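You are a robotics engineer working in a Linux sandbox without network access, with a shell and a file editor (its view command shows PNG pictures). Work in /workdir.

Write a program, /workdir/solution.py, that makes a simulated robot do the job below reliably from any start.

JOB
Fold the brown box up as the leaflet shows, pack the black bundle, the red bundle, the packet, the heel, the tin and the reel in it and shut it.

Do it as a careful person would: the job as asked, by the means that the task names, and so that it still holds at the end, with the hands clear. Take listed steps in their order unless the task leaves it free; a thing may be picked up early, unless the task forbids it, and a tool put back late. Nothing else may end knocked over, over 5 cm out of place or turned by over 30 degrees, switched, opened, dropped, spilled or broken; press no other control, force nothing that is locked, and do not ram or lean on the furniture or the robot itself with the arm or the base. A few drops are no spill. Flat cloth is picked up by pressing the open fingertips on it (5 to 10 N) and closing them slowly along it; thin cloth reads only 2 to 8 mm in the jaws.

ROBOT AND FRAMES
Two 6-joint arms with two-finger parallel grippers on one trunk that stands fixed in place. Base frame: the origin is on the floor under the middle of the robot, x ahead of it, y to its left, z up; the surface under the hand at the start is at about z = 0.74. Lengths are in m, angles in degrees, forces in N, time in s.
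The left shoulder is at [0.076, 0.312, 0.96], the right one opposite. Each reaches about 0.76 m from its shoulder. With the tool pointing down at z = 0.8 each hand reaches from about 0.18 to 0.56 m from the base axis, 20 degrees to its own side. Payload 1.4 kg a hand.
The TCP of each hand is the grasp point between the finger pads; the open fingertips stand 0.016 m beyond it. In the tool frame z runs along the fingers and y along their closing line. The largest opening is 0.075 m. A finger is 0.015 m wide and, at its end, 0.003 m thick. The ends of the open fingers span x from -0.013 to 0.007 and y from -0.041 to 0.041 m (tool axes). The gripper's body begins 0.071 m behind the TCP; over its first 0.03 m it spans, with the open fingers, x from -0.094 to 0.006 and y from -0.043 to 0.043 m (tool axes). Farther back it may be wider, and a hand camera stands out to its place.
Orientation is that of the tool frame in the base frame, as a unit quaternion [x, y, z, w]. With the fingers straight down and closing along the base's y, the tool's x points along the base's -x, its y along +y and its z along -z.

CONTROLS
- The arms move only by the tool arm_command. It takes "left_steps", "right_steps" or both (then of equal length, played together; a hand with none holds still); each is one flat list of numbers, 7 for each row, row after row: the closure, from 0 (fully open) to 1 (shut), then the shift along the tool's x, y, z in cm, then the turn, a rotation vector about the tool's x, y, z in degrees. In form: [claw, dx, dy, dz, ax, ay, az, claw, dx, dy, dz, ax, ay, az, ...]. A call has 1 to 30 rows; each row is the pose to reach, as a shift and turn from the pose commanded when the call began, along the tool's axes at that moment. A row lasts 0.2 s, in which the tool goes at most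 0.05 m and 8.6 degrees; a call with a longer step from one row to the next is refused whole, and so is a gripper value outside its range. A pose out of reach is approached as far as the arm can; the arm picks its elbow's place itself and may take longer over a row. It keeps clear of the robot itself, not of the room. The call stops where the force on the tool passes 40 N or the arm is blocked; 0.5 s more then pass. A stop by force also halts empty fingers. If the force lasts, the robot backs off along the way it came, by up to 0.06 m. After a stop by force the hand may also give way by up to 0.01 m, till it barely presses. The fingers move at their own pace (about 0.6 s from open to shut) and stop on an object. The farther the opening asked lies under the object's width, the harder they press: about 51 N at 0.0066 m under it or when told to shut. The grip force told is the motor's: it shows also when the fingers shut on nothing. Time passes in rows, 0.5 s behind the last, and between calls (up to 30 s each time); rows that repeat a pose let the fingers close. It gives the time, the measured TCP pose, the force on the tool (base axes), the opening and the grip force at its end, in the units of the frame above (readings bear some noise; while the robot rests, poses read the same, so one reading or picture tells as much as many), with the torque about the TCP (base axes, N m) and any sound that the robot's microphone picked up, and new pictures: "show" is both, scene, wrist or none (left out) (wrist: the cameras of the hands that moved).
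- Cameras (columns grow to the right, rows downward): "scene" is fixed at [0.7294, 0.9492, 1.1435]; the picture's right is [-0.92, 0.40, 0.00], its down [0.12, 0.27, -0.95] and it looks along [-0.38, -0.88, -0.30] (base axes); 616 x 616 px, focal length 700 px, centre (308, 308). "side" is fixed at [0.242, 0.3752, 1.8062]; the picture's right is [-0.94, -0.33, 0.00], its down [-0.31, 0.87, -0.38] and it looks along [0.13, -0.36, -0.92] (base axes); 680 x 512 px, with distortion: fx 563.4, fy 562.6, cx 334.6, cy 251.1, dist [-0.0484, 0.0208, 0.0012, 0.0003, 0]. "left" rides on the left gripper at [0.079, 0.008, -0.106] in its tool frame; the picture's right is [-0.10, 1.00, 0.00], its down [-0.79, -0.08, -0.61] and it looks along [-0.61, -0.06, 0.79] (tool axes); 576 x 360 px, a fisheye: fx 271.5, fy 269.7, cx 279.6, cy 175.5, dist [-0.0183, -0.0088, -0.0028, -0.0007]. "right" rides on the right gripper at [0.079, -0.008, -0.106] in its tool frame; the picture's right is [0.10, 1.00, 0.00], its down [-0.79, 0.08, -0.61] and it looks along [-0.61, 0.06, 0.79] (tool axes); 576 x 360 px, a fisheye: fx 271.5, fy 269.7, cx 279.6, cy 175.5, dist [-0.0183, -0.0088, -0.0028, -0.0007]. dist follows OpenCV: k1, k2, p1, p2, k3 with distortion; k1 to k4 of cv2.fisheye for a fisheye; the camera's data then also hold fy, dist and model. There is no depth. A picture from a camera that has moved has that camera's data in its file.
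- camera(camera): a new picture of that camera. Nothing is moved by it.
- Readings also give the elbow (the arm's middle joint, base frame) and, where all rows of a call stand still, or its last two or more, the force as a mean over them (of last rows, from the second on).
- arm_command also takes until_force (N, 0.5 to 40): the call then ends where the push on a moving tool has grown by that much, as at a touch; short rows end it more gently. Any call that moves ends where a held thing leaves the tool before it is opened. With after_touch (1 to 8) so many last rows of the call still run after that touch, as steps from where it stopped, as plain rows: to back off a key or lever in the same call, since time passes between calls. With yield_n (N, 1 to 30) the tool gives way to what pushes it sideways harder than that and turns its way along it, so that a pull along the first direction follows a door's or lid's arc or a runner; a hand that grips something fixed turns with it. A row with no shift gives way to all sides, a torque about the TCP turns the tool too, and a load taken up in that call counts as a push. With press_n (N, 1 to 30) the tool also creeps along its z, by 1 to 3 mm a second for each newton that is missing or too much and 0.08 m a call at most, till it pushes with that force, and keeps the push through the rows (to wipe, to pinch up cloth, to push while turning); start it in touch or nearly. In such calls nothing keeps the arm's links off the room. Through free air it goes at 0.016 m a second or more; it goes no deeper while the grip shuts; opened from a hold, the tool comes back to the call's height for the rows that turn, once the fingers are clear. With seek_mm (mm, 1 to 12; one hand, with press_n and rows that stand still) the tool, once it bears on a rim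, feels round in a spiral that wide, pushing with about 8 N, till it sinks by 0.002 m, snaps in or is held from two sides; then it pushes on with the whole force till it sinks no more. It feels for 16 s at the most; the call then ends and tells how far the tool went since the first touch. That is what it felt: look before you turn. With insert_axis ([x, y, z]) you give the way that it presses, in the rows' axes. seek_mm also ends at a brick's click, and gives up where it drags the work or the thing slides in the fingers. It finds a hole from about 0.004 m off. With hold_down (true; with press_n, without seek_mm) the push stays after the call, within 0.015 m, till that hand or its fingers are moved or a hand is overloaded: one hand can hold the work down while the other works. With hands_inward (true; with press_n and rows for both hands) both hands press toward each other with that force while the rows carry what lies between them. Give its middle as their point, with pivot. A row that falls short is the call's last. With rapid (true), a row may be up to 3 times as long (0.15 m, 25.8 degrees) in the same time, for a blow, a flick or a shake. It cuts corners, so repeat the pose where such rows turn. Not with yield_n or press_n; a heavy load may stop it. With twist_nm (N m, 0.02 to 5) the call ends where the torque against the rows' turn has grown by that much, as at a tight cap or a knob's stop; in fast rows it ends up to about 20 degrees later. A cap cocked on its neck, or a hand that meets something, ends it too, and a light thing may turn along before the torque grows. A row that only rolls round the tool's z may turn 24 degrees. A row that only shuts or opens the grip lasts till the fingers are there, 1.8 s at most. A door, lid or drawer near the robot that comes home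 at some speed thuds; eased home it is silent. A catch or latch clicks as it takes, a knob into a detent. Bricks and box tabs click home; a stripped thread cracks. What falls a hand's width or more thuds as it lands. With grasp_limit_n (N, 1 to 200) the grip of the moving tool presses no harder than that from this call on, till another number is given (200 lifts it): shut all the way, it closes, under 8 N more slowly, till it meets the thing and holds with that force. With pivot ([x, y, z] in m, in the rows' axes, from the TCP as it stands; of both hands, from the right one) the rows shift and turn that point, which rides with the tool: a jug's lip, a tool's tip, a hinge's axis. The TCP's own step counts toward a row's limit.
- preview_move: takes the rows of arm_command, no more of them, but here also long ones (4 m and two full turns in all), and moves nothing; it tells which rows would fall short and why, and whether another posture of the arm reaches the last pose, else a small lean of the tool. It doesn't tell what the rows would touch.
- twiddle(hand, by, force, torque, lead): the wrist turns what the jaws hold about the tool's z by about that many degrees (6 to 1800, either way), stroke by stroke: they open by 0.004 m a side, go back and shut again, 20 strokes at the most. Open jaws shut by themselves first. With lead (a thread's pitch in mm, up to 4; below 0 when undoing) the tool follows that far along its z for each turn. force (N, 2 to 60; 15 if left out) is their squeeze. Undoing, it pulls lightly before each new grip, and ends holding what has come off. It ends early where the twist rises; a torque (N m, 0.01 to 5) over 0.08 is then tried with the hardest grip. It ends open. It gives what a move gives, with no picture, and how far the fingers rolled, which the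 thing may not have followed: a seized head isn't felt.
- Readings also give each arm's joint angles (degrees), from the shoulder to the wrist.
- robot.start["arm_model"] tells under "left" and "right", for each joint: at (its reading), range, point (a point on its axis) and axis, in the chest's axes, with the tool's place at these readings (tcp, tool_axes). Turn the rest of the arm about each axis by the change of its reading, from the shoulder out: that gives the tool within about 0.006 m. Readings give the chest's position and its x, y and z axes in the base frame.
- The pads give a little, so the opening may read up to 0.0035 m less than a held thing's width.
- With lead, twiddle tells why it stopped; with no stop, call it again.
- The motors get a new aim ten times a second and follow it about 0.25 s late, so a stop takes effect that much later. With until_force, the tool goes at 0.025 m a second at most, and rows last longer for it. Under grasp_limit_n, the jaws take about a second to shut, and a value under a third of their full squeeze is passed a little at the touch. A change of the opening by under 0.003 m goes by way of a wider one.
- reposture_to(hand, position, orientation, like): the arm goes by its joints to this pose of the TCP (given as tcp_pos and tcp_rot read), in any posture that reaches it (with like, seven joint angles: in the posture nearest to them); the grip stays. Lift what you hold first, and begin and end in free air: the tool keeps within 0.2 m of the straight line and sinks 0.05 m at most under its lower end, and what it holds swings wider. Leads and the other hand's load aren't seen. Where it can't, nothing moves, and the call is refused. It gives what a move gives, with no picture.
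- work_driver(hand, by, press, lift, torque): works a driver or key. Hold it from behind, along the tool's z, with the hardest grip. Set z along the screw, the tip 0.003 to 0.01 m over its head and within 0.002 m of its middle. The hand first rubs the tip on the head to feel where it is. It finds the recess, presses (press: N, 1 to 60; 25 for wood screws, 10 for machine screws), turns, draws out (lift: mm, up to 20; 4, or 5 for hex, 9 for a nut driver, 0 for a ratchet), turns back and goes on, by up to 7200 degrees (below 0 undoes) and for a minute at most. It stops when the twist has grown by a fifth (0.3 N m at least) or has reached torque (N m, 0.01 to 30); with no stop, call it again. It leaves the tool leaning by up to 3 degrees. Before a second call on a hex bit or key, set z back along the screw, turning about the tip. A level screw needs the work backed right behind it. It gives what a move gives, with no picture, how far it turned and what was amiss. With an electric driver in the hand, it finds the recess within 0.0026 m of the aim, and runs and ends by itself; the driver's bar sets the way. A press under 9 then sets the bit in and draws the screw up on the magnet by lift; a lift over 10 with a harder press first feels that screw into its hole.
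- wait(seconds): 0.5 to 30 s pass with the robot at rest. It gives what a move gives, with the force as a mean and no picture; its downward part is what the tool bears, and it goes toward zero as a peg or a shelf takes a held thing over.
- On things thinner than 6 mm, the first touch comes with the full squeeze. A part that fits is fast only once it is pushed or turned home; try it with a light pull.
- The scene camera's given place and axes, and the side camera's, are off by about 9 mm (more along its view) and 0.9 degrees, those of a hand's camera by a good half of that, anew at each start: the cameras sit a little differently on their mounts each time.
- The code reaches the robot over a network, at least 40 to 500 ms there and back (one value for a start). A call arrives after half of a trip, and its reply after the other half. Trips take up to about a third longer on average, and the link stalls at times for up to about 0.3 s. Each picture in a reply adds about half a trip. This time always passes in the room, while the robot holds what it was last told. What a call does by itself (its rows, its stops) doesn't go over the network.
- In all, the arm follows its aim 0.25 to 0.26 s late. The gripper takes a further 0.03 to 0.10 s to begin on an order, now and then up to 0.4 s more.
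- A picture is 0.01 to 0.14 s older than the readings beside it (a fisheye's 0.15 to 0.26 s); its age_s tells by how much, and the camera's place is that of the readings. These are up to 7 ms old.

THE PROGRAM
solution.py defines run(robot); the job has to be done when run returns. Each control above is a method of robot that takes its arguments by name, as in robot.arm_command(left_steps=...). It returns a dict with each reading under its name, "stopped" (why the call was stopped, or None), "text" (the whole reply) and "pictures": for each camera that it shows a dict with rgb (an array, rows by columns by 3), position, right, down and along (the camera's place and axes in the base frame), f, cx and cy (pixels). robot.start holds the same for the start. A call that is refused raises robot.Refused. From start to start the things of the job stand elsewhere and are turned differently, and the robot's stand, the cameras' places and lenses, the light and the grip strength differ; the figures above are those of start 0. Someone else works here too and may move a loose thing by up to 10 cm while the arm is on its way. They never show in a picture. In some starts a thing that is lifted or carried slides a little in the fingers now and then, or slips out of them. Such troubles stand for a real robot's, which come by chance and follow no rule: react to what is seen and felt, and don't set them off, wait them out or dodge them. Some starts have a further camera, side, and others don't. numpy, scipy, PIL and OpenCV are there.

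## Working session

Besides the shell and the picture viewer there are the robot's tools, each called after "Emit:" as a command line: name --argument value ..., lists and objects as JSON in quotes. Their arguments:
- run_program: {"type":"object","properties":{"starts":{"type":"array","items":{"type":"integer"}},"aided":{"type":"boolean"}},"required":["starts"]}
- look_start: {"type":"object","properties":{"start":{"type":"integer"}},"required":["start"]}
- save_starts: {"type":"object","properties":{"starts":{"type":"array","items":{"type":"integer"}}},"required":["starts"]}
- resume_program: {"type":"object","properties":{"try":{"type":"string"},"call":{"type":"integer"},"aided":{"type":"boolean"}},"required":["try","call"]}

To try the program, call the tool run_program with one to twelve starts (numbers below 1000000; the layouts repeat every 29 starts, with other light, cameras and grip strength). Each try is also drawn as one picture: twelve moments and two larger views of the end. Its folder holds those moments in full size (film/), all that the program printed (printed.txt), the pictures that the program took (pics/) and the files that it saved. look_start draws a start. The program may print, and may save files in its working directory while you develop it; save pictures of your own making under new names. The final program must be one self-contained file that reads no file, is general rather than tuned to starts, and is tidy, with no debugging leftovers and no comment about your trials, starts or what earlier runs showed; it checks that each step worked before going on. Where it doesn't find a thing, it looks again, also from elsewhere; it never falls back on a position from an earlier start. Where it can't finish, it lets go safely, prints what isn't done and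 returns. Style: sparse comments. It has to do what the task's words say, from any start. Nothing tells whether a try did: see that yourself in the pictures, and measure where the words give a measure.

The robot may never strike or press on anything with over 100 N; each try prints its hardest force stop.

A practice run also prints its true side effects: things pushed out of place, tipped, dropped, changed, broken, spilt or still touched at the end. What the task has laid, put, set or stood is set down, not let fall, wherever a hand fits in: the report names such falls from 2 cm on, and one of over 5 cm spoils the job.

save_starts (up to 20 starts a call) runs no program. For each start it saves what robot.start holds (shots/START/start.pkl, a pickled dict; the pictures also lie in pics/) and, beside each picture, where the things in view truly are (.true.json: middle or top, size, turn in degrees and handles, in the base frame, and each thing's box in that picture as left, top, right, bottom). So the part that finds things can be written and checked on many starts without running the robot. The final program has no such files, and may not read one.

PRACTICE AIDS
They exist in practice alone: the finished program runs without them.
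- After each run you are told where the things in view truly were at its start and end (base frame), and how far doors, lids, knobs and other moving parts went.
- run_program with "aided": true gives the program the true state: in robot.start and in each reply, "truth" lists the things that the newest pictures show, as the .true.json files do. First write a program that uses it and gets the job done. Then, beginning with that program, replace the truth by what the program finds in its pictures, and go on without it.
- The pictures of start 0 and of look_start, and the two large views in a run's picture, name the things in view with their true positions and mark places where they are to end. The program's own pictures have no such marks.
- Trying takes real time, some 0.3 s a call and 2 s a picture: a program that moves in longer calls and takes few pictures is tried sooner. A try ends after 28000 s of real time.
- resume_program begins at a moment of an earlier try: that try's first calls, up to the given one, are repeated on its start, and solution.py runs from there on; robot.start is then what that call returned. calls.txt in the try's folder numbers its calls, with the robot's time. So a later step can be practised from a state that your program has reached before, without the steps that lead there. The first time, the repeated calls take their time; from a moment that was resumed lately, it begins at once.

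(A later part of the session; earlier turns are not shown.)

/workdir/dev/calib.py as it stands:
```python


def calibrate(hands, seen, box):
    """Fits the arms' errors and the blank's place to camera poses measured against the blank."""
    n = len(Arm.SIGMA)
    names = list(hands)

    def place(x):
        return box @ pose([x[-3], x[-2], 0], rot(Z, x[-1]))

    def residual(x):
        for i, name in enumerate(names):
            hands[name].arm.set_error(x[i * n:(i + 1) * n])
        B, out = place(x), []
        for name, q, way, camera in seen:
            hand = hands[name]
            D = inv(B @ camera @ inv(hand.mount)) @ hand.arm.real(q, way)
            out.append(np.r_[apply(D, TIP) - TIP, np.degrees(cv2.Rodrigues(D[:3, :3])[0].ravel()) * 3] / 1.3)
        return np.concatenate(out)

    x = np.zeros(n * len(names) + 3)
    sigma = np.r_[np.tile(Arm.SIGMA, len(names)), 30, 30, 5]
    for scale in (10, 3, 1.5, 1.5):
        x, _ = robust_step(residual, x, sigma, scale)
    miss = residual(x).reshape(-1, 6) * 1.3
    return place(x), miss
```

View /tmp/a.png

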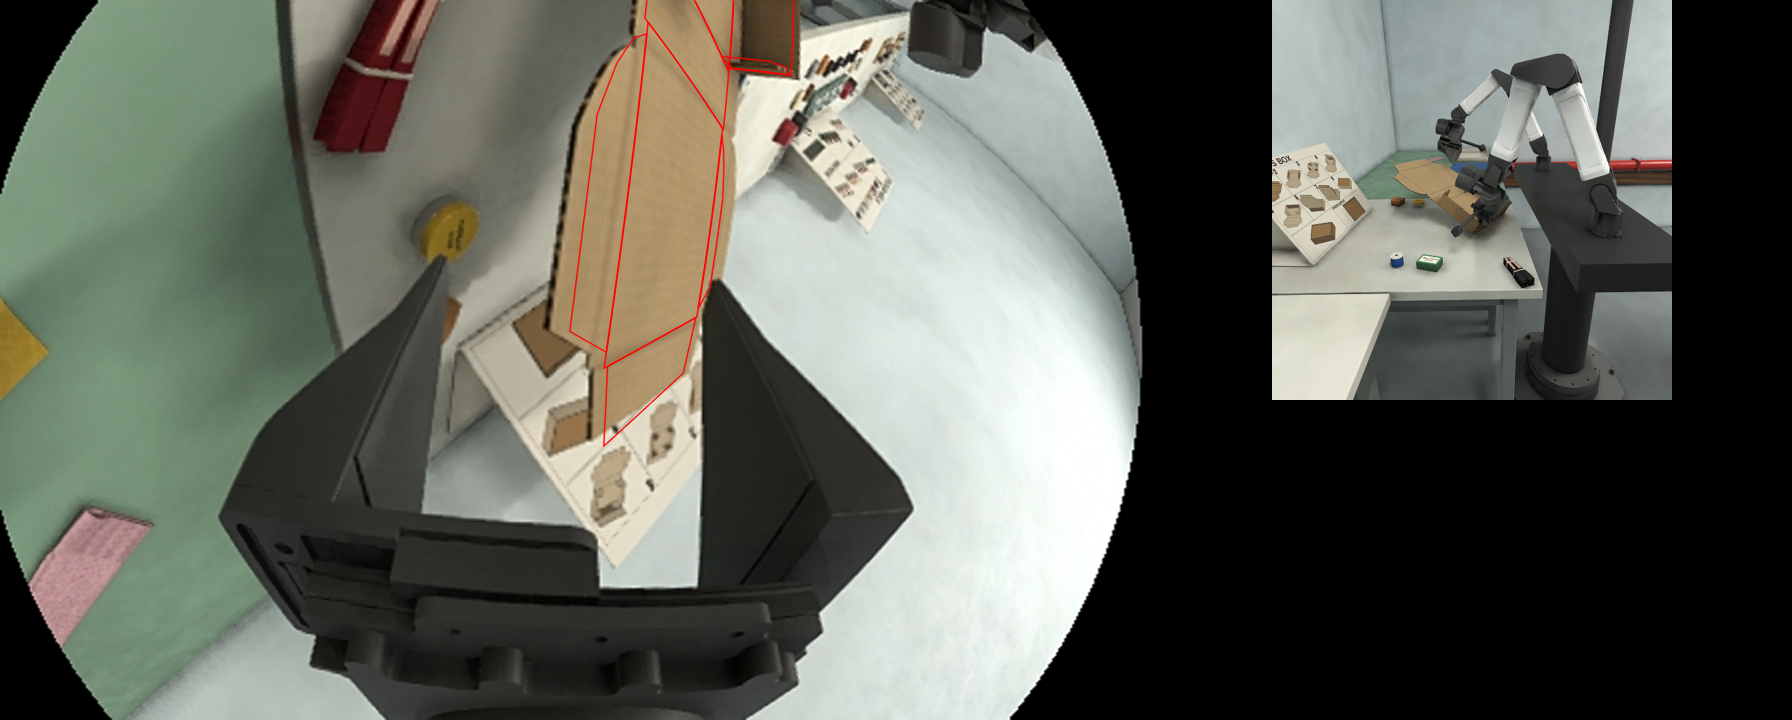

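```bash
cd /workdir && ls dev && wc -l dev/*.py && cat mk.sh last.sh
```

```text
box.py
cal_10.pkl
cal_18.pkl
calib.py
cam.py
core.py
dbg.py
dry.py
e1.py
e2.py
fit0.py
flat.py
geo.py
job.py
kin.py
lib0.py
mkcal.py
mont.py
motion.py
off.py
   63 dev/box.py
   26 dev/calib.py
   31 dev/cam.py
  236 dev/core.py
   78 dev/dbg.py
   39 dev/dry.py
    5 dev/e1.py
   23 dev/e2.py
   43 dev/fit0.py
   52 dev/flat.py
   18 dev/geo.py
  399 dev/job.py
   35 dev/kin.py
   55 dev/lib0.py
   16 dev/mkcal.py
   12 dev/mont.py
  173 dev/motion.py
   75 dev/off.py
 1379 total
#!/bin/bash
cd /workdir; cat dev/core.py dev/motion.py dev/flat.py dev/box.py dev/calib.py dev/job.py dev/dbg.py "$@" > solution.py; python3 -c "import ast;ast.parse(open('/workdir/solution.py').read())"
#!/bin/bash
cd /workdir; date; d=$(ls -d runs/* | tail -1); echo $d; sed 's/np.float64//g; s/\(\.[0-9]\)[0-9]\{6,\}/\1/g' $d/printed.txt | grep -v '^ *[~^]*$' | grep -v '^  File\|^    [a-z~]' | sed "s/${2:-zzzz}//g" | head -${1:-90} | cut -c1-200
```

```bash
cd /workdir && cat dev/core.py dev/motion.py
```

```text
import numpy as np
import cv2
from scipy.spatial.transform import Rotation as Rot
from scipy.optimize import least_squares

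X, Y, Z = np.eye(3)
DOWN = np.diag([-1.0, 1.0, -1.0])
HANDS = ("left", "right")
JOINTS = [0, 1, 3, 4, 5, 6]
TIP = np.array([3.0, 0.0, 14.5])                        # shut fingertips in the tool frame


# ---- geometry (lengths in mm, angles in degrees)

def unit(v):
    v = np.asarray(v, float)
    return v / np.linalg.norm(v, axis=-1, keepdims=True)


def rot(axis, deg):
    return cv2.Rodrigues(unit(axis) * np.radians(deg))[0]


def rotvec(R):
    return np.degrees(Rot.from_matrix(R).as_rotvec())


def pose(p=(0, 0, 0), R=np.eye(3)):
    T = np.eye(4)
    T[:3, :3], T[:3, 3] = R, p
    return T


def nudge(x):
    return pose(x[:3], cv2.Rodrigues(np.radians(x[3:6]))[0])


def inv(T):
    return pose(-T[:3, :3].T @ T[:3, 3], T[:3, :3].T)


def apply(T, P):
    return np.asarray(P, float) @ T[:3, :3].T + T[:3, 3]


def blend(A, B, t):
    turn = rotvec(A[:3, :3].T @ B[:3, :3])
    return pose(A[:3, 3] * (1 - t) + B[:3, 3] * t, A[:3, :3] @ cv2.Rodrigues(np.radians(turn * t))[0])


def apart(A, B):
    return np.linalg.norm(A[:3, 3] - B[:3, 3]), np.linalg.norm(rotvec(A[:3, :3].T @ B[:3, :3]))


def wrap(a):
    return (a + 180) % 360 - 180


# ---- cameras

class Picture:
    def __init__(self, data):
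        self.rgb = data["rgb"]
        self.f = np.array([data["f"], data.get("fy", data["f"])])
        self.c = np.array([data["cx"], data["cy"]])
        self.k = np.zeros(5) if data.get("dist") is None else np.asarray(data["dist"], float)
        self.fisheye = data.get("model") == "fisheye"
        axes = np.array([data["right"], data["down"], data["along"]]).T
        self.T = pose(np.asarray(data["position"]) * 1000, Rot.from_matrix(axes).as_matrix())

    def project(self, P, T=None):
        v = apply(inv(self.T if T is None else T), P)
        xy, z, k = v[..., :2], v[..., 2:], self.k
        if self.fisheye:
            r = np.linalg.norm(xy, axis=-1, keepdims=True) + 1e-9
            t = np.minimum(np.arctan2(r, z), 1.45)
            s = t * t
            return xy / r * t * (1 + s * (k[0] + s * (k[1] + s * (k[2] + s * k[3])))) * self.f + self.c
        return self.distort(np.clip(xy / np.maximum(z, 1.0), -1.5, 1.5)) * self.f + self.c

    def distort(self, xy):
        k, x, y = self.k, xy[..., 0], xy[..., 1]
        s = x * x + y * y
        g = 1 + s * (k[0] + s * (k[1] + s * k[4]))
        return np.stack([x * g + 2 * k[2] * x * y + k[3] * (s + 2 * x * x),
                         y * g + 2 * k[3] * x * y + k[2] * (s + 2 * y * y)], -1)

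    def rays(self, px, T=None):
        seen, k = (np.asarray(px, float) - self.c) / self.f, self.k
        if self.fisheye:
            d = np.linalg.norm(seen, axis=-1, keepdims=True) + 1e-9
            t = d
            for _ in range(8):
                s = np.minimum(t, 1.45) ** 2
                t = d / (1 + s * (k[0] + s * (k[1] + s * (k[2] + s * k[3]))))
            v = np.concatenate([seen / d * np.sin(t), np.cos(t)], -1)
        else:
            xy = seen
            for _ in range(8):
                xy = xy + seen - self.distort(xy)
            v = unit(np.concatenate([xy, np.ones_like(xy[..., :1])], -1))
        return v @ (self.T if T is None else T)[:3, :3].T

    def inside(self, px, rim=4):
        h, w = self.rgb.shape[:2]
        ok = (px[..., 0] > rim) & (px[..., 0] < w - 1 - rim) & (px[..., 1] > rim) & (px[..., 1] < h - 1 - rim)
        if self.fisheye:
            ok &= np.linalg.norm((px - self.c) / self.f, axis=-1) < 1.0
        return ok


def sample(image, px):
    px = px.astype(np.float32)
    return cv2.remap(image, px[..., 0], px[..., 1], cv2.INTER_LINEAR, borderMode=cv2.BORDER_REPLICATE)


def peak(score):
    """Sub-sample place and height of the maximum of each row."""
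    rows = np.arange(len(score))
    k = np.clip(score.argmax(1), 1, score.shape[1] - 2)
    a, b, c = score[rows, k - 1], score[rows, k], score[rows, k + 1]
    return k + np.clip(0.5 * (a - c) / np.minimum(a - 2 * b + c, -1e-6), -1, 1), b


def robust_step(residual, x, sigma, scale):
    """One Gauss-Newton step on Cauchy-weighted residuals with a zero-mean prior on x."""
    r = residual(x)
    J = np.array([(residual(x + e * 1e-3) - r) / 1e-3 for e in np.eye(len(x))]).T
    w = 1 / (scale ** 2 + r ** 2)
    H = J.T @ (J * w[:, None]) + np.diag(1 / sigma ** 2)
    return x - np.linalg.solve(H, J.T @ (w * r) + x / sigma ** 2), H


FINGER_OUTER = [(7, 40.6, 12), (7, 42.8, 0), (7, 44.9, -12), (7, 48.0, -20), (7, 60.6, -50)]
FINGER_INNER = [(5.5, 37.5, 14), (-3.1, 37.5, 14.1), (-8, 37.5, 9.5), (-17.4, 37.5, -1.6), (-30.5, 37.5, -22.5)]


def fit_mount(pictures, mount):
    """Where the hand camera sits on the tool, from the outline of the open fingers."""
    P, D, side = [], [], []
    for line, out in ((FINGER_OUTER, 1), (FINGER_INNER, -1)):
        for a, b in zip(np.array(line[:-1], float), np.array(line[1:], float)):
            for t in np.arange(0, 1, 1.5 / np.linalg.norm(b - a)):
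                for s in (1, -1):
                    P.append((a + t * (b - a)) * [1, s, 1]), D.append(unit(b - a) * [1, s, 1]), side.append(s * out)
    P, D, side = np.array(P), np.array(D), np.array(side)
    pic = pictures[0]
    grey = np.mean([p.rgb.max(-1) for p in pictures], 0).astype(np.float32)
    tips = np.log(cv2.GaussianBlur(grey, (0, 0), 0.6) + 20)
    x, sigma = np.zeros(6), np.array([5, 5, 5, 0.4, 0.4, 0.4])
    for reach in (30, 16, 8, 4, 3):
        px = pic.project(P, mount @ nudge(x))
        along = unit(pic.project(P + 0.1 * D, mount @ nudge(x)) - px)
        normal = np.c_[along[:, 1], -along[:, 0]] * side[:, None]
        steps = np.arange(-reach - 1, reach + 1.1, 0.5)
        line = sample(tips if reach > 4 else grey, px[:, None] + normal[:, None] * steps[:, None])
        k, _ = peak(line[:, 4:] - line[:, :-4])
        found = px + normal * (k / 2 - reach)[:, None]
        for _ in range(5):
            x, _ = robust_step(lambda v: ((pic.project(P, mount @ nudge(v)) - found) * normal).sum(1), x, sigma,
                               max(0.7, reach / 5))
    miss = ((pic.project(P, mount @ nudge(x)) - found) * normal).sum(1)
    return mount @ nudge(x), np.median(np.abs(miss))


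# ---- arms

class Arm:
    """Kinematics of one arm, and a fitted model of how the real tool differs from its readings."""
    SIGMA = np.r_[[2.5] * 6, [3.0] * 3, [0.7] * 3, [2.0] * 3, [0.6] * 6, [0.25] * 6]
    PLAY = np.array([-0.15, 0.0, 0.1, -0.4, -0.55, -0.85])

    def __init__(self, model, chest):
        self.at = np.array(model["at"])[JOINTS]
        self.low, self.high = np.array(model["range"])[JOINTS].T
        self.low[2] = 18
        self.points = (np.array(model["point"])[JOINTS] + chest) * 1000
        self.axes = unit(np.array(model["axis"])[JOINTS])
        self.home = pose((np.array(model["tcp"]) + chest) * 1000,
                         Rot.from_matrix(np.array(model["tool_axes"]).T).as_matrix())
        self.K = np.array([np.cross(np.eye(3), a) for a in self.axes])
        self.set_error(np.zeros(len(self.SIGMA)))

    def set_error(self, e):
        self.error = e
        foot = pose(self.points[0])
        self.foot = foot @ nudge(e[6:12]) @ inv(foot)
        self.end = pose(e[12:15])

    def chain(self, q):
        a = np.radians(q - self.at)[:, None, None]
        turns = np.eye(3) + np.sin(a) * self.K + (1 - np.cos(a)) * (self.K @ self.K)
        R, p, points, axes = np.eye(3), np.zeros(3), np.empty((6, 3)), np.empty((6, 3))
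        for i in range(6):
            points[i], axes[i] = R @ self.points[i] + p, R @ self.axes[i]
            R = R @ turns[i]
            p = points[i] - R @ self.points[i]
        return pose(p, R) @ self.home, points, axes

    def fk(self, q):
        return self.chain(q)[0]

    def jacobian(self, q):
        T, points, axes = self.chain(q)
        return T, np.vstack([np.cross(axes, T[:3, 3] - points).T, axes.T])

    def ik(self, T, q=None):
        """Joint angles for a pose, and how many degrees they keep from the joints' ends."""
        if q is None:
            d = T[:3, 3] - self.points[0]
            q = np.array([np.degrees(np.arctan2(d[1], d[0])) * self.axes[0][2], 40, 80, 40, 90, 0])
        for _ in range(25):
            M, J = self.jacobian(q)
            miss = np.r_[T[:3, 3] - M[:3, 3], cv2.Rodrigues(T[:3, :3] @ M[:3, :3].T)[0].ravel() * 200]
            if np.abs(miss).max() < 0.02:
                q = np.r_[q[:5], wrap(q[5])]
                return q, min((q - self.low).min(), (self.high - q).min())
            J[3:] *= 200
            step = np.degrees(np.linalg.solve(J.T @ J + 10 * np.eye(6), J.T @ miss))
            q = q + step * min(1, 25 / np.abs(step).max())
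            q[2] = max(q[2], 2)
        return q, -99.0

    def slip(self, q, way):
        e = self.error
        return e[:6] + e[15:21] * (q - [40, 40, 80, 50, 90, 0]) / 50 + (self.PLAY + e[21:27]) * way

    def real(self, q, way):
        return self.foot @ self.fk(q + self.slip(q, way)) @ self.end

    def solve(self, T, q=None, way=0.0):
        """Motor angles that bring the real tool to T."""
        joints, room = self.ik(inv(self.foot) @ T @ inv(self.end), q)
        q = joints - self.slip(joints, way)
        q = joints - self.slip(q, way)
        return q, room if room == -99 else min((q - self.low).min(), (self.high - q).min())


STICK = np.array([0.15, 1.2, 0.8, 0.82, 0.85, 0.9])       # joint friction as an angle, degrees
SAG = np.array([0.0, 0.3, 0.2, 0.0, 0.0, 0.0])
GAIN = np.array([80, 80, 80, 10, 10, 10]) * np.pi / 180   # joint stiffness, N m per degree


class Failed(Exception):
    pass


class Stopped(Failed):
    pass


def tool(tip, z, x, at=TIP):
    """The tool pose that has its point `at` on `tip`, its fingers along z and its flat side toward x."""
    z = unit(z)
    y = unit(np.cross(z, x))
    R = np.array([np.cross(y, z), y, z]).T
    return pose(np.asarray(tip, float) - R @ at, R)


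class Step:
    """A waypoint: real tool pose, closure, force to lean with, and the most mm per row on the way there."""

    def __init__(self, T=None, gap=None, push=(0, 0, 0), pace=30.0, rows=1, swing=False):
        self.T, self.gap, self.push = T, gap, np.asarray(push, float)
        self.pace, self.rows, self.swing = pace, rows, swing


class Hand:
    def __init__(self, name, start):
        self.name = name
        self.arm = Arm(start["arm_model"][name], np.array(start["chest position"]))
        self.read(start)
        self.settle()
        self.way = np.zeros(6)
        self.claw = float(np.clip(1 - self.gap / 75, 0, 1))
        self.mount = inv(self.told) @ Picture(start["pictures"][name]).T

    def read(self, reply):
        n = self.name
        self.told = pose(np.array(reply[n + "_tcp_pos"]) * 1000, Rot.from_quat(reply[n + "_tcp_rot"]).as_matrix())
        self.q = np.array(reply[n + "_joint angles"])[JOINTS]
        self.force = np.array(reply[n + "_force"])
        self.gap = reply[n + "_finger_gap"] * 1000

    def settle(self):
        """Takes the measured pose as the commanded one, as the robot does after a stop."""
        self.sent, self.aim, self.at = self.told, self.q, self.q
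        self.lead, self.push = np.zeros(6), np.zeros(3)

    @property
    def T(self):
        return self.arm.real(self.q, self.way)

    @property
    def goal(self):
        return self.arm.real(self.aim, self.way)

    @property
    def tip(self):
        return apply(self.T, TIP)

    def give(self, direction):
        """How many mm the tip yields for each newton along this direction."""
        lever = self.arm.jacobian(self.q)[1][:3].T @ direction
        return lever @ (np.radians(lever / 1000 / GAIN))

    def flex(self, q):
        return self.arm.jacobian(q)[1][:3].T @ self.push / 1000 / GAIN

    def rows(self, step):
        """Commands for one waypoint, led by the joints' friction and by the force asked."""
        if step.T is None and step.push.any() and not self.moved:
            self.aim = self.q
        self.moved = True
        A, push = self.goal, self.push
        B = A if step.T is None else step.T
        claw = self.claw if step.gap is None else 1 - step.gap / 75
        far, turn = apart(A, B)
        count = max(step.rows, int(np.ceil(max(far / step.pace, turn / min(7.0, step.pace)))))
        out, first = [], self.aim
        if step.swing:
            last, room = self.arm.solve(B, None, self.way)
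            count = max(count, int(np.abs(last - first).max() / 8) + 1)
        for t in np.arange(1, count + 1) / count:
            if step.swing:
                q = first + t * (last - first)
            else:
                q, room = self.arm.solve(blend(A, B, t), self.aim, self.way)
            if room < 0:
                raise Failed(f"the {self.name} arm cannot reach {B[:3, 3].round()} {q.round()} {room}")
            way = np.clip(self.way + (q - self.aim) / 0.7, -1, 1)
            q = q - (self.arm.slip(q, way) - self.arm.slip(q, self.way))
            self.aim, self.way = q, way
            self.push = push + t * (step.push - push)
            q = q + self.flex(q)
            moving = np.abs(q - self.at) > 0.15
            self.lead = np.where(moving, np.sign(q - self.at), self.lead)
            self.at = np.where(moving, q, self.at)
            command = q + STICK * self.lead - SAG
            out.append((self.arm.fk(np.clip(command, self.arm.low - [0, 0, 4, 0, 0, 0] + 0.5, self.arm.high - 0.5)), claw))
        self.claw = claw
        return out


class Rig:
    def __init__(self, robot):
        self.robot = robot
        self.hands = {n: Hand(n, robot.start) for n in HANDS}
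        self.reply = robot.start
        self.calls = self.clicks = 0

    def call(self, control, **args):
        reply = getattr(self.robot, control)(**args)
        self.calls += 1
        self.clicks += sum(line.count("click") for line in reply.get("text", "").split("\n") if "heard" in line)
        if "left_tcp_pos" in reply:
            self.reply = reply
            for hand in self.hands.values():
                hand.read(reply)
        return reply

    def picture(self, camera):
        return Picture(self.call("camera", camera=camera)["pictures"][camera])

    def move(self, squeeze=None, **plans):
        """Plays lists of Steps, one list for each hand named, in step with each other."""
        tracks = {n: [] for n in plans}
        for H in map(self.hands.get, plans):
            H.at, H.moved = H.q + H.flex(H.q), False
        for i in range(max(len(p) for p in plans.values())):
            for n, plan in plans.items():
                if i < len(plan):
                    tracks[n] += self.hands[n].rows(plan[i])
            longest = max(len(t) for t in tracks.values())
            for t in tracks.values():
                t += t[-1:] * (longest - len(t))
        last, rows = {n: self.hands[n].sent for n in plans}, []
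        for i in range(longest):
            gaps = [apart(last[n], tracks[n][i][0]) for n in plans]
            parts = max(1, int(np.ceil(max(max(far / 48, turn / 8.3) for far, turn in gaps))))
            rows += [{n: (blend(last[n], tracks[n][i][0], (k + 1) / parts), tracks[n][i][1]) for n in plans}
                     for k in range(parts)]
            last = {n: tracks[n][i][0] for n in plans}
        for i in range(0, len(rows), 30):
            self.send(rows[i:i + 30], squeeze)
        for _ in range(3):
            before = [self.hands[n].q for n in plans]
            if not any(np.abs(H.q - H.aim).max() > 4 and not H.push.any() for H in map(self.hands.get, plans)):
                break
            self.send(rows[-1:] * 2)
            if max(np.abs(self.hands[n].q - q).max() for n, q in zip(plans, before)) < 1:
                break

    def send(self, rows, squeeze=None):
        args = {} if squeeze is None else {"grasp_limit_n": squeeze}
        for n in rows[0]:
            back = inv(self.hands[n].sent)
            args[n + "_steps"] = [float(v) for row in rows for D in [back @ row[n][0]]
                                  for v in (row[n][1], *D[:3, 3] / 10, *rotvec(D[:3, :3]))]
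            self.hands[n].sent = rows[-1][n][0]
        reply = self.call("arm_command", **args)
        short = [line for line in reply["text"].split("\n") if "out of reach" in line]
        if reply["stopped"] or short:
            idle = {n: [Step(push=H.push, rows=2)] for n, H in self.hands.items() if n not in rows[0] and H.push.any()}
            for n in HANDS if reply["stopped"] else rows[0]:
                self.hands[n].settle()
            if idle and reply["stopped"]:
                self.move(**idle)
            raise Stopped(str(reply["stopped"] or short))
```

```bash
cd /workdir && cat dev/flat.py dev/box.py dev/calib.py dev/dbg.py dev/e1.py dev/e2.py
```

```text
# ---- the flat blank (box frame: x toward the lid, y to the left, origin under the middle of the bottom)

HALF = [(-181.4, 0), (-181.4, 43), (-184.3, 45), (-184.3, 75), (-181.4, 77), (-181.4, 100.4), (-134.8, 103),
        (-128.2, 103), (-128.2, 106), (-134.7, 109), (-134.7, 144), (-114, 153.7), (-76, 153.7), (-76, 155.7),
        (76, 155.7), (76, 153.8), (112, 153.8), (131.9, 144), (131.9, 109), (133.5, 102), (142, 117), (158, 131.4),
        (181, 143.5), (255.5, 143.5), (270, 102), (277, 102), (277, 97.8), (318.7, 85.3), (318.7, 0)]
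BLANK = np.array(HALF + [(x, -y) for x, y in HALF[-2:0:-1]], float)


def rim_points(outline, gap=5):
    points, normals = [], []
    for a, b in zip(outline, np.roll(outline, -1, 0)):
        length = np.linalg.norm(b - a)
        if length > 11:
            t = (b - a) / length
            for s in np.linspace(3, length - 3, max(2, int(length / gap))):
                points.append([*(a + t * s), 0]), normals.append([-t[1], t[0], 0])
    return np.array(points), np.array(normals)


RIM, RIM_OUT = rim_points(BLANK)


def fit_flat(pic, camera, reaches=(30, 22, 14, 8, 5, 4, 4)):
    """The camera's pose in the box frame from the outline of the flat blank; also the matches and their miss."""
    image = pic.rgb.astype(np.float32)
    brown, light = cv2.GaussianBlur(image[..., 0] - image[..., 2], (0, 0), 0.7), image.mean(-1)
    x, sigma = np.zeros(6), np.array([30, 30, 30, 6, 6, 6.0])
    for reach in reaches:
        T = camera @ nudge(x)
        P = RIM + np.outer(np.where(((T[:3, 3] - RIM) * RIM_OUT).sum(1) > 0, 0.3, 3.0), Z)
        px = pic.project(P, T)
        along = unit(pic.project(P + np.cross(Z, RIM_OUT), T) - px + 1e-9)
        out = np.c_[-along[:, 1], along[:, 0]]
        out *= np.sign(((pic.project(P + RIM_OUT, T) - px) * out).sum(1))[:, None]
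        steps = np.arange(-reach - 4, reach + 4.1, 0.5)
        line = px[:, None] + out[:, None] * steps[:, None]
        b, l = sample(brown, line), sample(light, line)
        k, drop = peak((b[:, :-4] - b[:, 4:])[:, 6:-6])
        i, j = np.arange(len(k)), np.rint(k).astype(int) + 8
        ok = (drop > 12) & (l[i, j + 7] > 0.9 * l[i, j - 7]) & (b[i, j - 7] > 0.2 * l[i, j - 7]) & pic.inside(px)
        ok &= np.abs(k / 2 - reach) < reach - 0.3
        if ok.sum() < 20:
            return camera, 0, 9.0
        found, normal, P = (px + out * (k / 2 - reach)[:, None])[ok], out[ok], P[ok]
        for _ in range(3):
            x, _ = robust_step(lambda v: ((pic.project(P, camera @ nudge(v)) - found) * normal).sum(1), x, sigma,
                               max(0.6, reach / 4))
    miss = np.abs(((pic.project(P, camera @ nudge(x)) - found) * normal).sum(1))
    return camera @ nudge(x), int((miss < 1).sum()), np.median(miss)


# ---- the box as hinged panels: parent, a point of the crease, its axis, outline on the blank

def mirrored(half):
    return half + [(x, -y) for x, y in half[::-1]]


PANELS = {
    "bottom": (None, None, None, mirrored([(-79, 106.5), (79, 106.5)])),
    "front": ("bottom", (-79, 0), Y, mirrored([(-128.2, 107), (-79, 107)])),
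    "top": ("front", (-128.2, 0), Y, mirrored([(-134.8, 103), (-128.2, 103)])),
    "inner": ("top", (-134.8, 0), Y, mirrored([(-181.4, 100.4), (-134.8, 103)])),
    "back": ("bottom", (79, 0), -Y, mirrored([(79, 106.5), (128.3, 106.5)])),
    "lid": ("back", (128.3, 0), -Y, mirrored([(128.3, 102.1), (277, 102.1)])),
    "flap": ("lid", (277, 0), -Y, mirrored([(277, 97.8), (318.7, 85.3)])),
}
for _name, _s in (("left", 1), ("right", -1)):
    for _part, _parent, _at, _axis, _outline in (
            ("side", "bottom", (0, 106.5), _s * X, [(-76, 106.5), (-76, 155.7), (76, 155.7), (76, 106.5)]),
            ("front ear", _name + " side", (-75.7, 0), Y,
             [(-134.7, 109.3), (-134.7, 144), (-114, 153.7), (-76, 153.7), (-76, 109.3)]),
            ("back ear", _name + " side", (75.7, 0), -Y,
             [(76, 109.7), (76, 153.8), (112, 153.8), (131.9, 144), (131.9, 109.7)]),
            ("wing", "lid", (0, 102.1), _s * X,
             [(134, 102.1), (142, 117), (158, 131.4), (181, 143.5), (255.5, 143.5), (270, 102.1)])):
        PANELS[f"{_name} {_part}"] = (_parent, (_at[0], _s * _at[1]), _axis, [(x, _s * y) for x, y in _outline][::_s])
MID = 1.5                                               # half the card's thickness


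def about(point, axis, deg):
    R = rot(axis, deg)
    return pose(point - R @ point, R)


def frames(angles):
    """For each panel, the motion from its place on the flat blank to its place at these fold angles."""
    out = {"bottom": np.eye(4)}
    for name, (parent, at, axis, _) in PANELS.items():
        if parent:
            out[name] = out[parent] @ about(np.array([*at, MID]), axis, angles.get(name, 0.0))
    return out


def within(outline, P):
    """Which points lie over a convex outline."""
    O = np.array(outline, float)
    E = np.roll(O, -1, 0) - O
    turn = E[:, 0] * (P[:, None, 1] - O[:, 1]) - E[:, 1] * (P[:, None, 0] - O[:, 0])
    return (turn >= 0).all(1) | (turn <= 0).all(1)


def finger_points():
    """The skin of the shut fingers in the tool frame."""
    out = []
    for z in np.arange(15.0, -60, -1.5):
        flare = np.interp(-z, [-15, -9.5, 2, 22, 43, 55, 60], [-3, -8, -17, -30, -50, -75, -94])
        half = np.interp(-z, [-15, -12, 0, 12, 20, 50, 70], [2.7, 3.1, 5.3, 7.4, 10.5, 23, 25])
        out += [(x, s * half * np.interp(x, [-94, 7], [0.5, 1]), z) for x in np.linspace(7, flare, 8) for s in (1, -1)]
    return np.array(out)


FINGERS = finger_points()


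def calibrate(hands, seen, box):
    """Fits the arms' errors and the blank's place to camera poses measured against the blank."""
    n = len(Arm.SIGMA)
    names = list(hands)

    def place(x):
        return box @ pose([x[-3], x[-2], 0], rot(Z, x[-1]))

    def residual(x):
        for i, name in enumerate(names):
            hands[name].arm.set_error(x[i * n:(i + 1) * n])
        B, out = place(x), []
        for name, q, way, camera in seen:
            hand = hands[name]
            D = inv(B @ camera @ inv(hand.mount)) @ hand.arm.real(q, way)
            out.append(np.r_[apply(D, TIP) - TIP, np.degrees(cv2.Rodrigues(D[:3, :3])[0].ravel()) * 3] / 1.3)
        return np.concatenate(out)

    x = np.zeros(n * len(names) + 3)
    sigma = np.r_[np.tile(Arm.SIGMA, len(names)), 30, 30, 5]
    for scale in (10, 3, 1.5, 1.5):
        x, _ = robust_step(residual, x, sigma, scale)
    miss = residual(x).reshape(-1, 6) * 1.3
    return place(x), miss

import pickle
np.set_printoptions(precision=1,suppress=True,linewidth=170)
SHORT=lambda n:n.replace('brown box ','').replace('right ','R').replace('left ','L').replace('front ','f').replace('back ','b').replace('lid ','l').replace(' ','')
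def truth(rig,tag='',cams=('side',),only=None):
    d={}
    for c in cams:
        r=rig.call('camera',camera=c)
        for t in r.get('truth',[]): d[t['name']]=t
    b=d.get('brown box',{})
    print(f'#{rig.calls}',tag,b.get('centre'),b.get('yaw'),b.get('tilt'),' '.join(f"{SHORT(n)}={t['now']:.0f}" for n,t in d.items() if 'now' in t and abs(t['now'])>0.4))
    return d
def say(rig,h,B,tag=''):
    H=rig.hands[h];print('  ',tag,h,'tip',apply(inv(B),H.tip),'goal',apply(inv(B)@H.goal,TIP),'F',H.force,'dq',H.q-H.aim,'gap %.1f'%H.gap)
def load_cal(rig,s):
    B,c=pickle.load(open(f'/workdir/dev/cal_{s}.pkl','rb'))
    for h in HANDS: rig.hands[h].mount=c[h][0];rig.hands[h].arm.set_error(c[h][1])
    return B
def angles(r):
    d={t['name']:t for t in r.get('truth',[])};b=d.get('brown box',{})
    return f"{b.get('centre')} {b.get('yaw')} {b.get('tilt')} "+' '.join(f"{SHORT(n)}={t['now']:.1f}" for n,t in d.items() if 'now' in t and abs(t['now'])>0.25)
def crop(pic,H,at,w=30,h=30,k=4):
    u=pic.project(np.asarray(at,float),H.mount).astype(int)
    return cv2.resize(pic.rgb[u[1]-h:u[1]+h,u[0]-w:u[0]+w],None,fx=k,fy=k,interpolation=cv2.INTER_CUBIC)
def sheet(T,cols,name='m.png'):
    T=T+[T[0]*0]*(-len(T)%cols)
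    cv2.imwrite(name,np.vstack([np.hstack(T[i:i+cols]) for i in range(0,len(T),cols)])[...,::-1])
def look(rig,h,B):
    H=rig.hands[h];p=rig.picture(h);C,n,m=fit_flat(p,inv(B)@H.T@H.mount,(14,8,5,4,4))
    M=C@inv(H.mount)
    return H.T@inv(M),M,p
def _note(self,tag=''):
    print(f'#{self.rig.calls}',tag,angles(self.rig.reply))
_call=Rig.call
def _heard(self,control,**a):
    r=_call(self,control,**a)
    for l in r['text'].split('\n'):
        if any(w in l for w in ('click','sound','thud','heard','crack','micro')): print('   SOUND',self.calls,l[:150])
    return r
Rig.call=_heard
def _sense(self,tag='',cams=()):
    for c in cams: self.rig.call('camera',camera=c)
    d={t['name']:t for t in self.rig.reply.get('truth',[])}
    for n,t in d.items():
        if 'now' in t:
            k=n.replace('brown box ','').replace('lid wing','wing');k={'front wall':'front','wall top':'top','inner wall':'inner','back wall':'back','lid flap':'flap'}.get(k,k)
            if k in self.angles: self.angles[k]=t['now']
    b=d.get('brown box')
    if b:
        yaw=b['yaw']+90
        self.box=pose([b['centre'][0]*1000,b['centre'][1]*1000,740],rot(Z,yaw));self.seen={}
    self.note(tag)
def _save(self,name):
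    r=self.rig.robot;self.rig.robot=None;rep=self.rig.reply;self.rig.reply={k:v for k,v in rep.items() if k!='pictures'}
    pickle.dump((dict(self.__dict__,rig=None,hands=None),dict(self.rig.__dict__,hands=None),{h:(dict(H.__dict__,arm=None),H.arm.__dict__) for h,H in self.hands.items()}),open(name+'.pkl','wb'));self.rig.robot=r
    print('== saved',name,'at call',self.rig.calls)
def restore(robot,path):
    import glob
    a,b,c=pickle.load(open(glob.glob(f'/workdir/runs/{path}.pkl')[0],'rb'))
    j=Job.__new__(Job);j.__dict__=a;j.rig=Rig.__new__(Rig);j.rig.__dict__={'clicks':0,**b};j.rig.robot=robot;j.hands=j.rig.hands={}
    for h,(u,v) in c.items():
        H=Hand.__new__(Hand);H.__dict__=u;H.arm=Arm.__new__(Arm);H.arm.__dict__=v;j.hands[h]=H
        dq=np.array(robot.start[h+'_joint angles'])[JOINTS]-H.q;told=H.told;H.read(robot.start)
        if np.abs(dq).max()>1.2:
            print('restore mismatch',h,dq,apart(told,H.told));assert np.abs(dq).max()<12
            if np.linalg.norm(H.push)<1: H.sent=H.told@inv(told)@H.sent;H.aim=H.aim+dq
    j.rig.reply=robot.start
    return j
Job.note,Job.sense,Job.save=_note,_sense,_save
_send0=Rig.send
def _send1(self,rows,*a):
    try: _send0(self,rows,*a)
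    except Stopped as e:
        print('   STOP',self.calls,list(rows[0]),str(e)[:170],'|',[l[:120] for l in self.reply['text'].split('\n') if 'commanded' in l]);raise
    for n in rows[0]:
        H=self.hands[n];d=apart(H.sent,H.told)
        if np.linalg.norm(H.push)<0.5 and (d[0]>22 or d[1]>6): print('   OFF',self.calls,n,'%.0f mm %.1f deg'%d,H.q,H.force)
Rig.send=_send1
def run(robot):
    j=restore(robot,'036*/c');j.rig.reply=robot.start;j.sense('',('side',))
    g=j.grip=j.take_wall('right',2,-10);j.start_front('right',g,pose([348,0,740]));j.save('d')
    j.raise_front('left',g);j.pin_wall('right');j.sense('pinned',('side',))
    j.roll_front('left');j.park('left');j.sense('',('side','scene'));j.save('e')
def first_wing(j):
    W=j.wing_pose
    j.take_front('left');j.let_go('right');j.sense('',('side',))
    j.start_back('right')
    j.shape('right',W,(70,0,28),(93,0,28))
    j.shape('right',W,(93,0,28),(36,68,28))
    j.shape('right',W,(36,68,28),(48,38,60),(48,38,138));j.sense('',('scene',))
    j.shape('right',W,(48,38,138),(48,36,78))
    j.let_go('right',40);j.angles.update({'back':48,'lid':36,'right wing':78});j.sense('',('scene','side'))
def flap(j):
    j.fold_flap('left')
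def second_wing(j):
    W=j.wing_pose
    j.park('right');j.let_go('left',40);j.park('left');j.sense('',('side',));j.take_front('right');j.go('right',Step(None, push=-8 * Z, rows=2))
    j.take_wing('left');b,l=j.angles['back'],j.angles['lid']
    j.shape('left',W,(b,l,28),(48,38,60),(48,38,138));j.sense('',('scene',))
    j.shape('left',W,(48,38,138),(48,36,78))
    j.let_go('left',40);j.angles.update({'left wing':76});j.sense('',('scene','side'))
def run(robot):
    j=restore(robot,'042*/e');j.rig.reply=robot.start;j.sense('',('side',))
    R=j.hands['right'];R.settle();j.go('right',Step(None,push=-15*Z,rows=3))
    T=j.at('left',[-74,15,15],lean(0,25),Y);j.travel('left',pose(55*Z)@T,30);j.go('left',Step(T,pace=10))
    j.latch_front('left');first_wing(j);j.save('f');second_wing(j);j.save('g');flap(j);j.park('left');j.sense('',('scene','side'));j.save('h')
```

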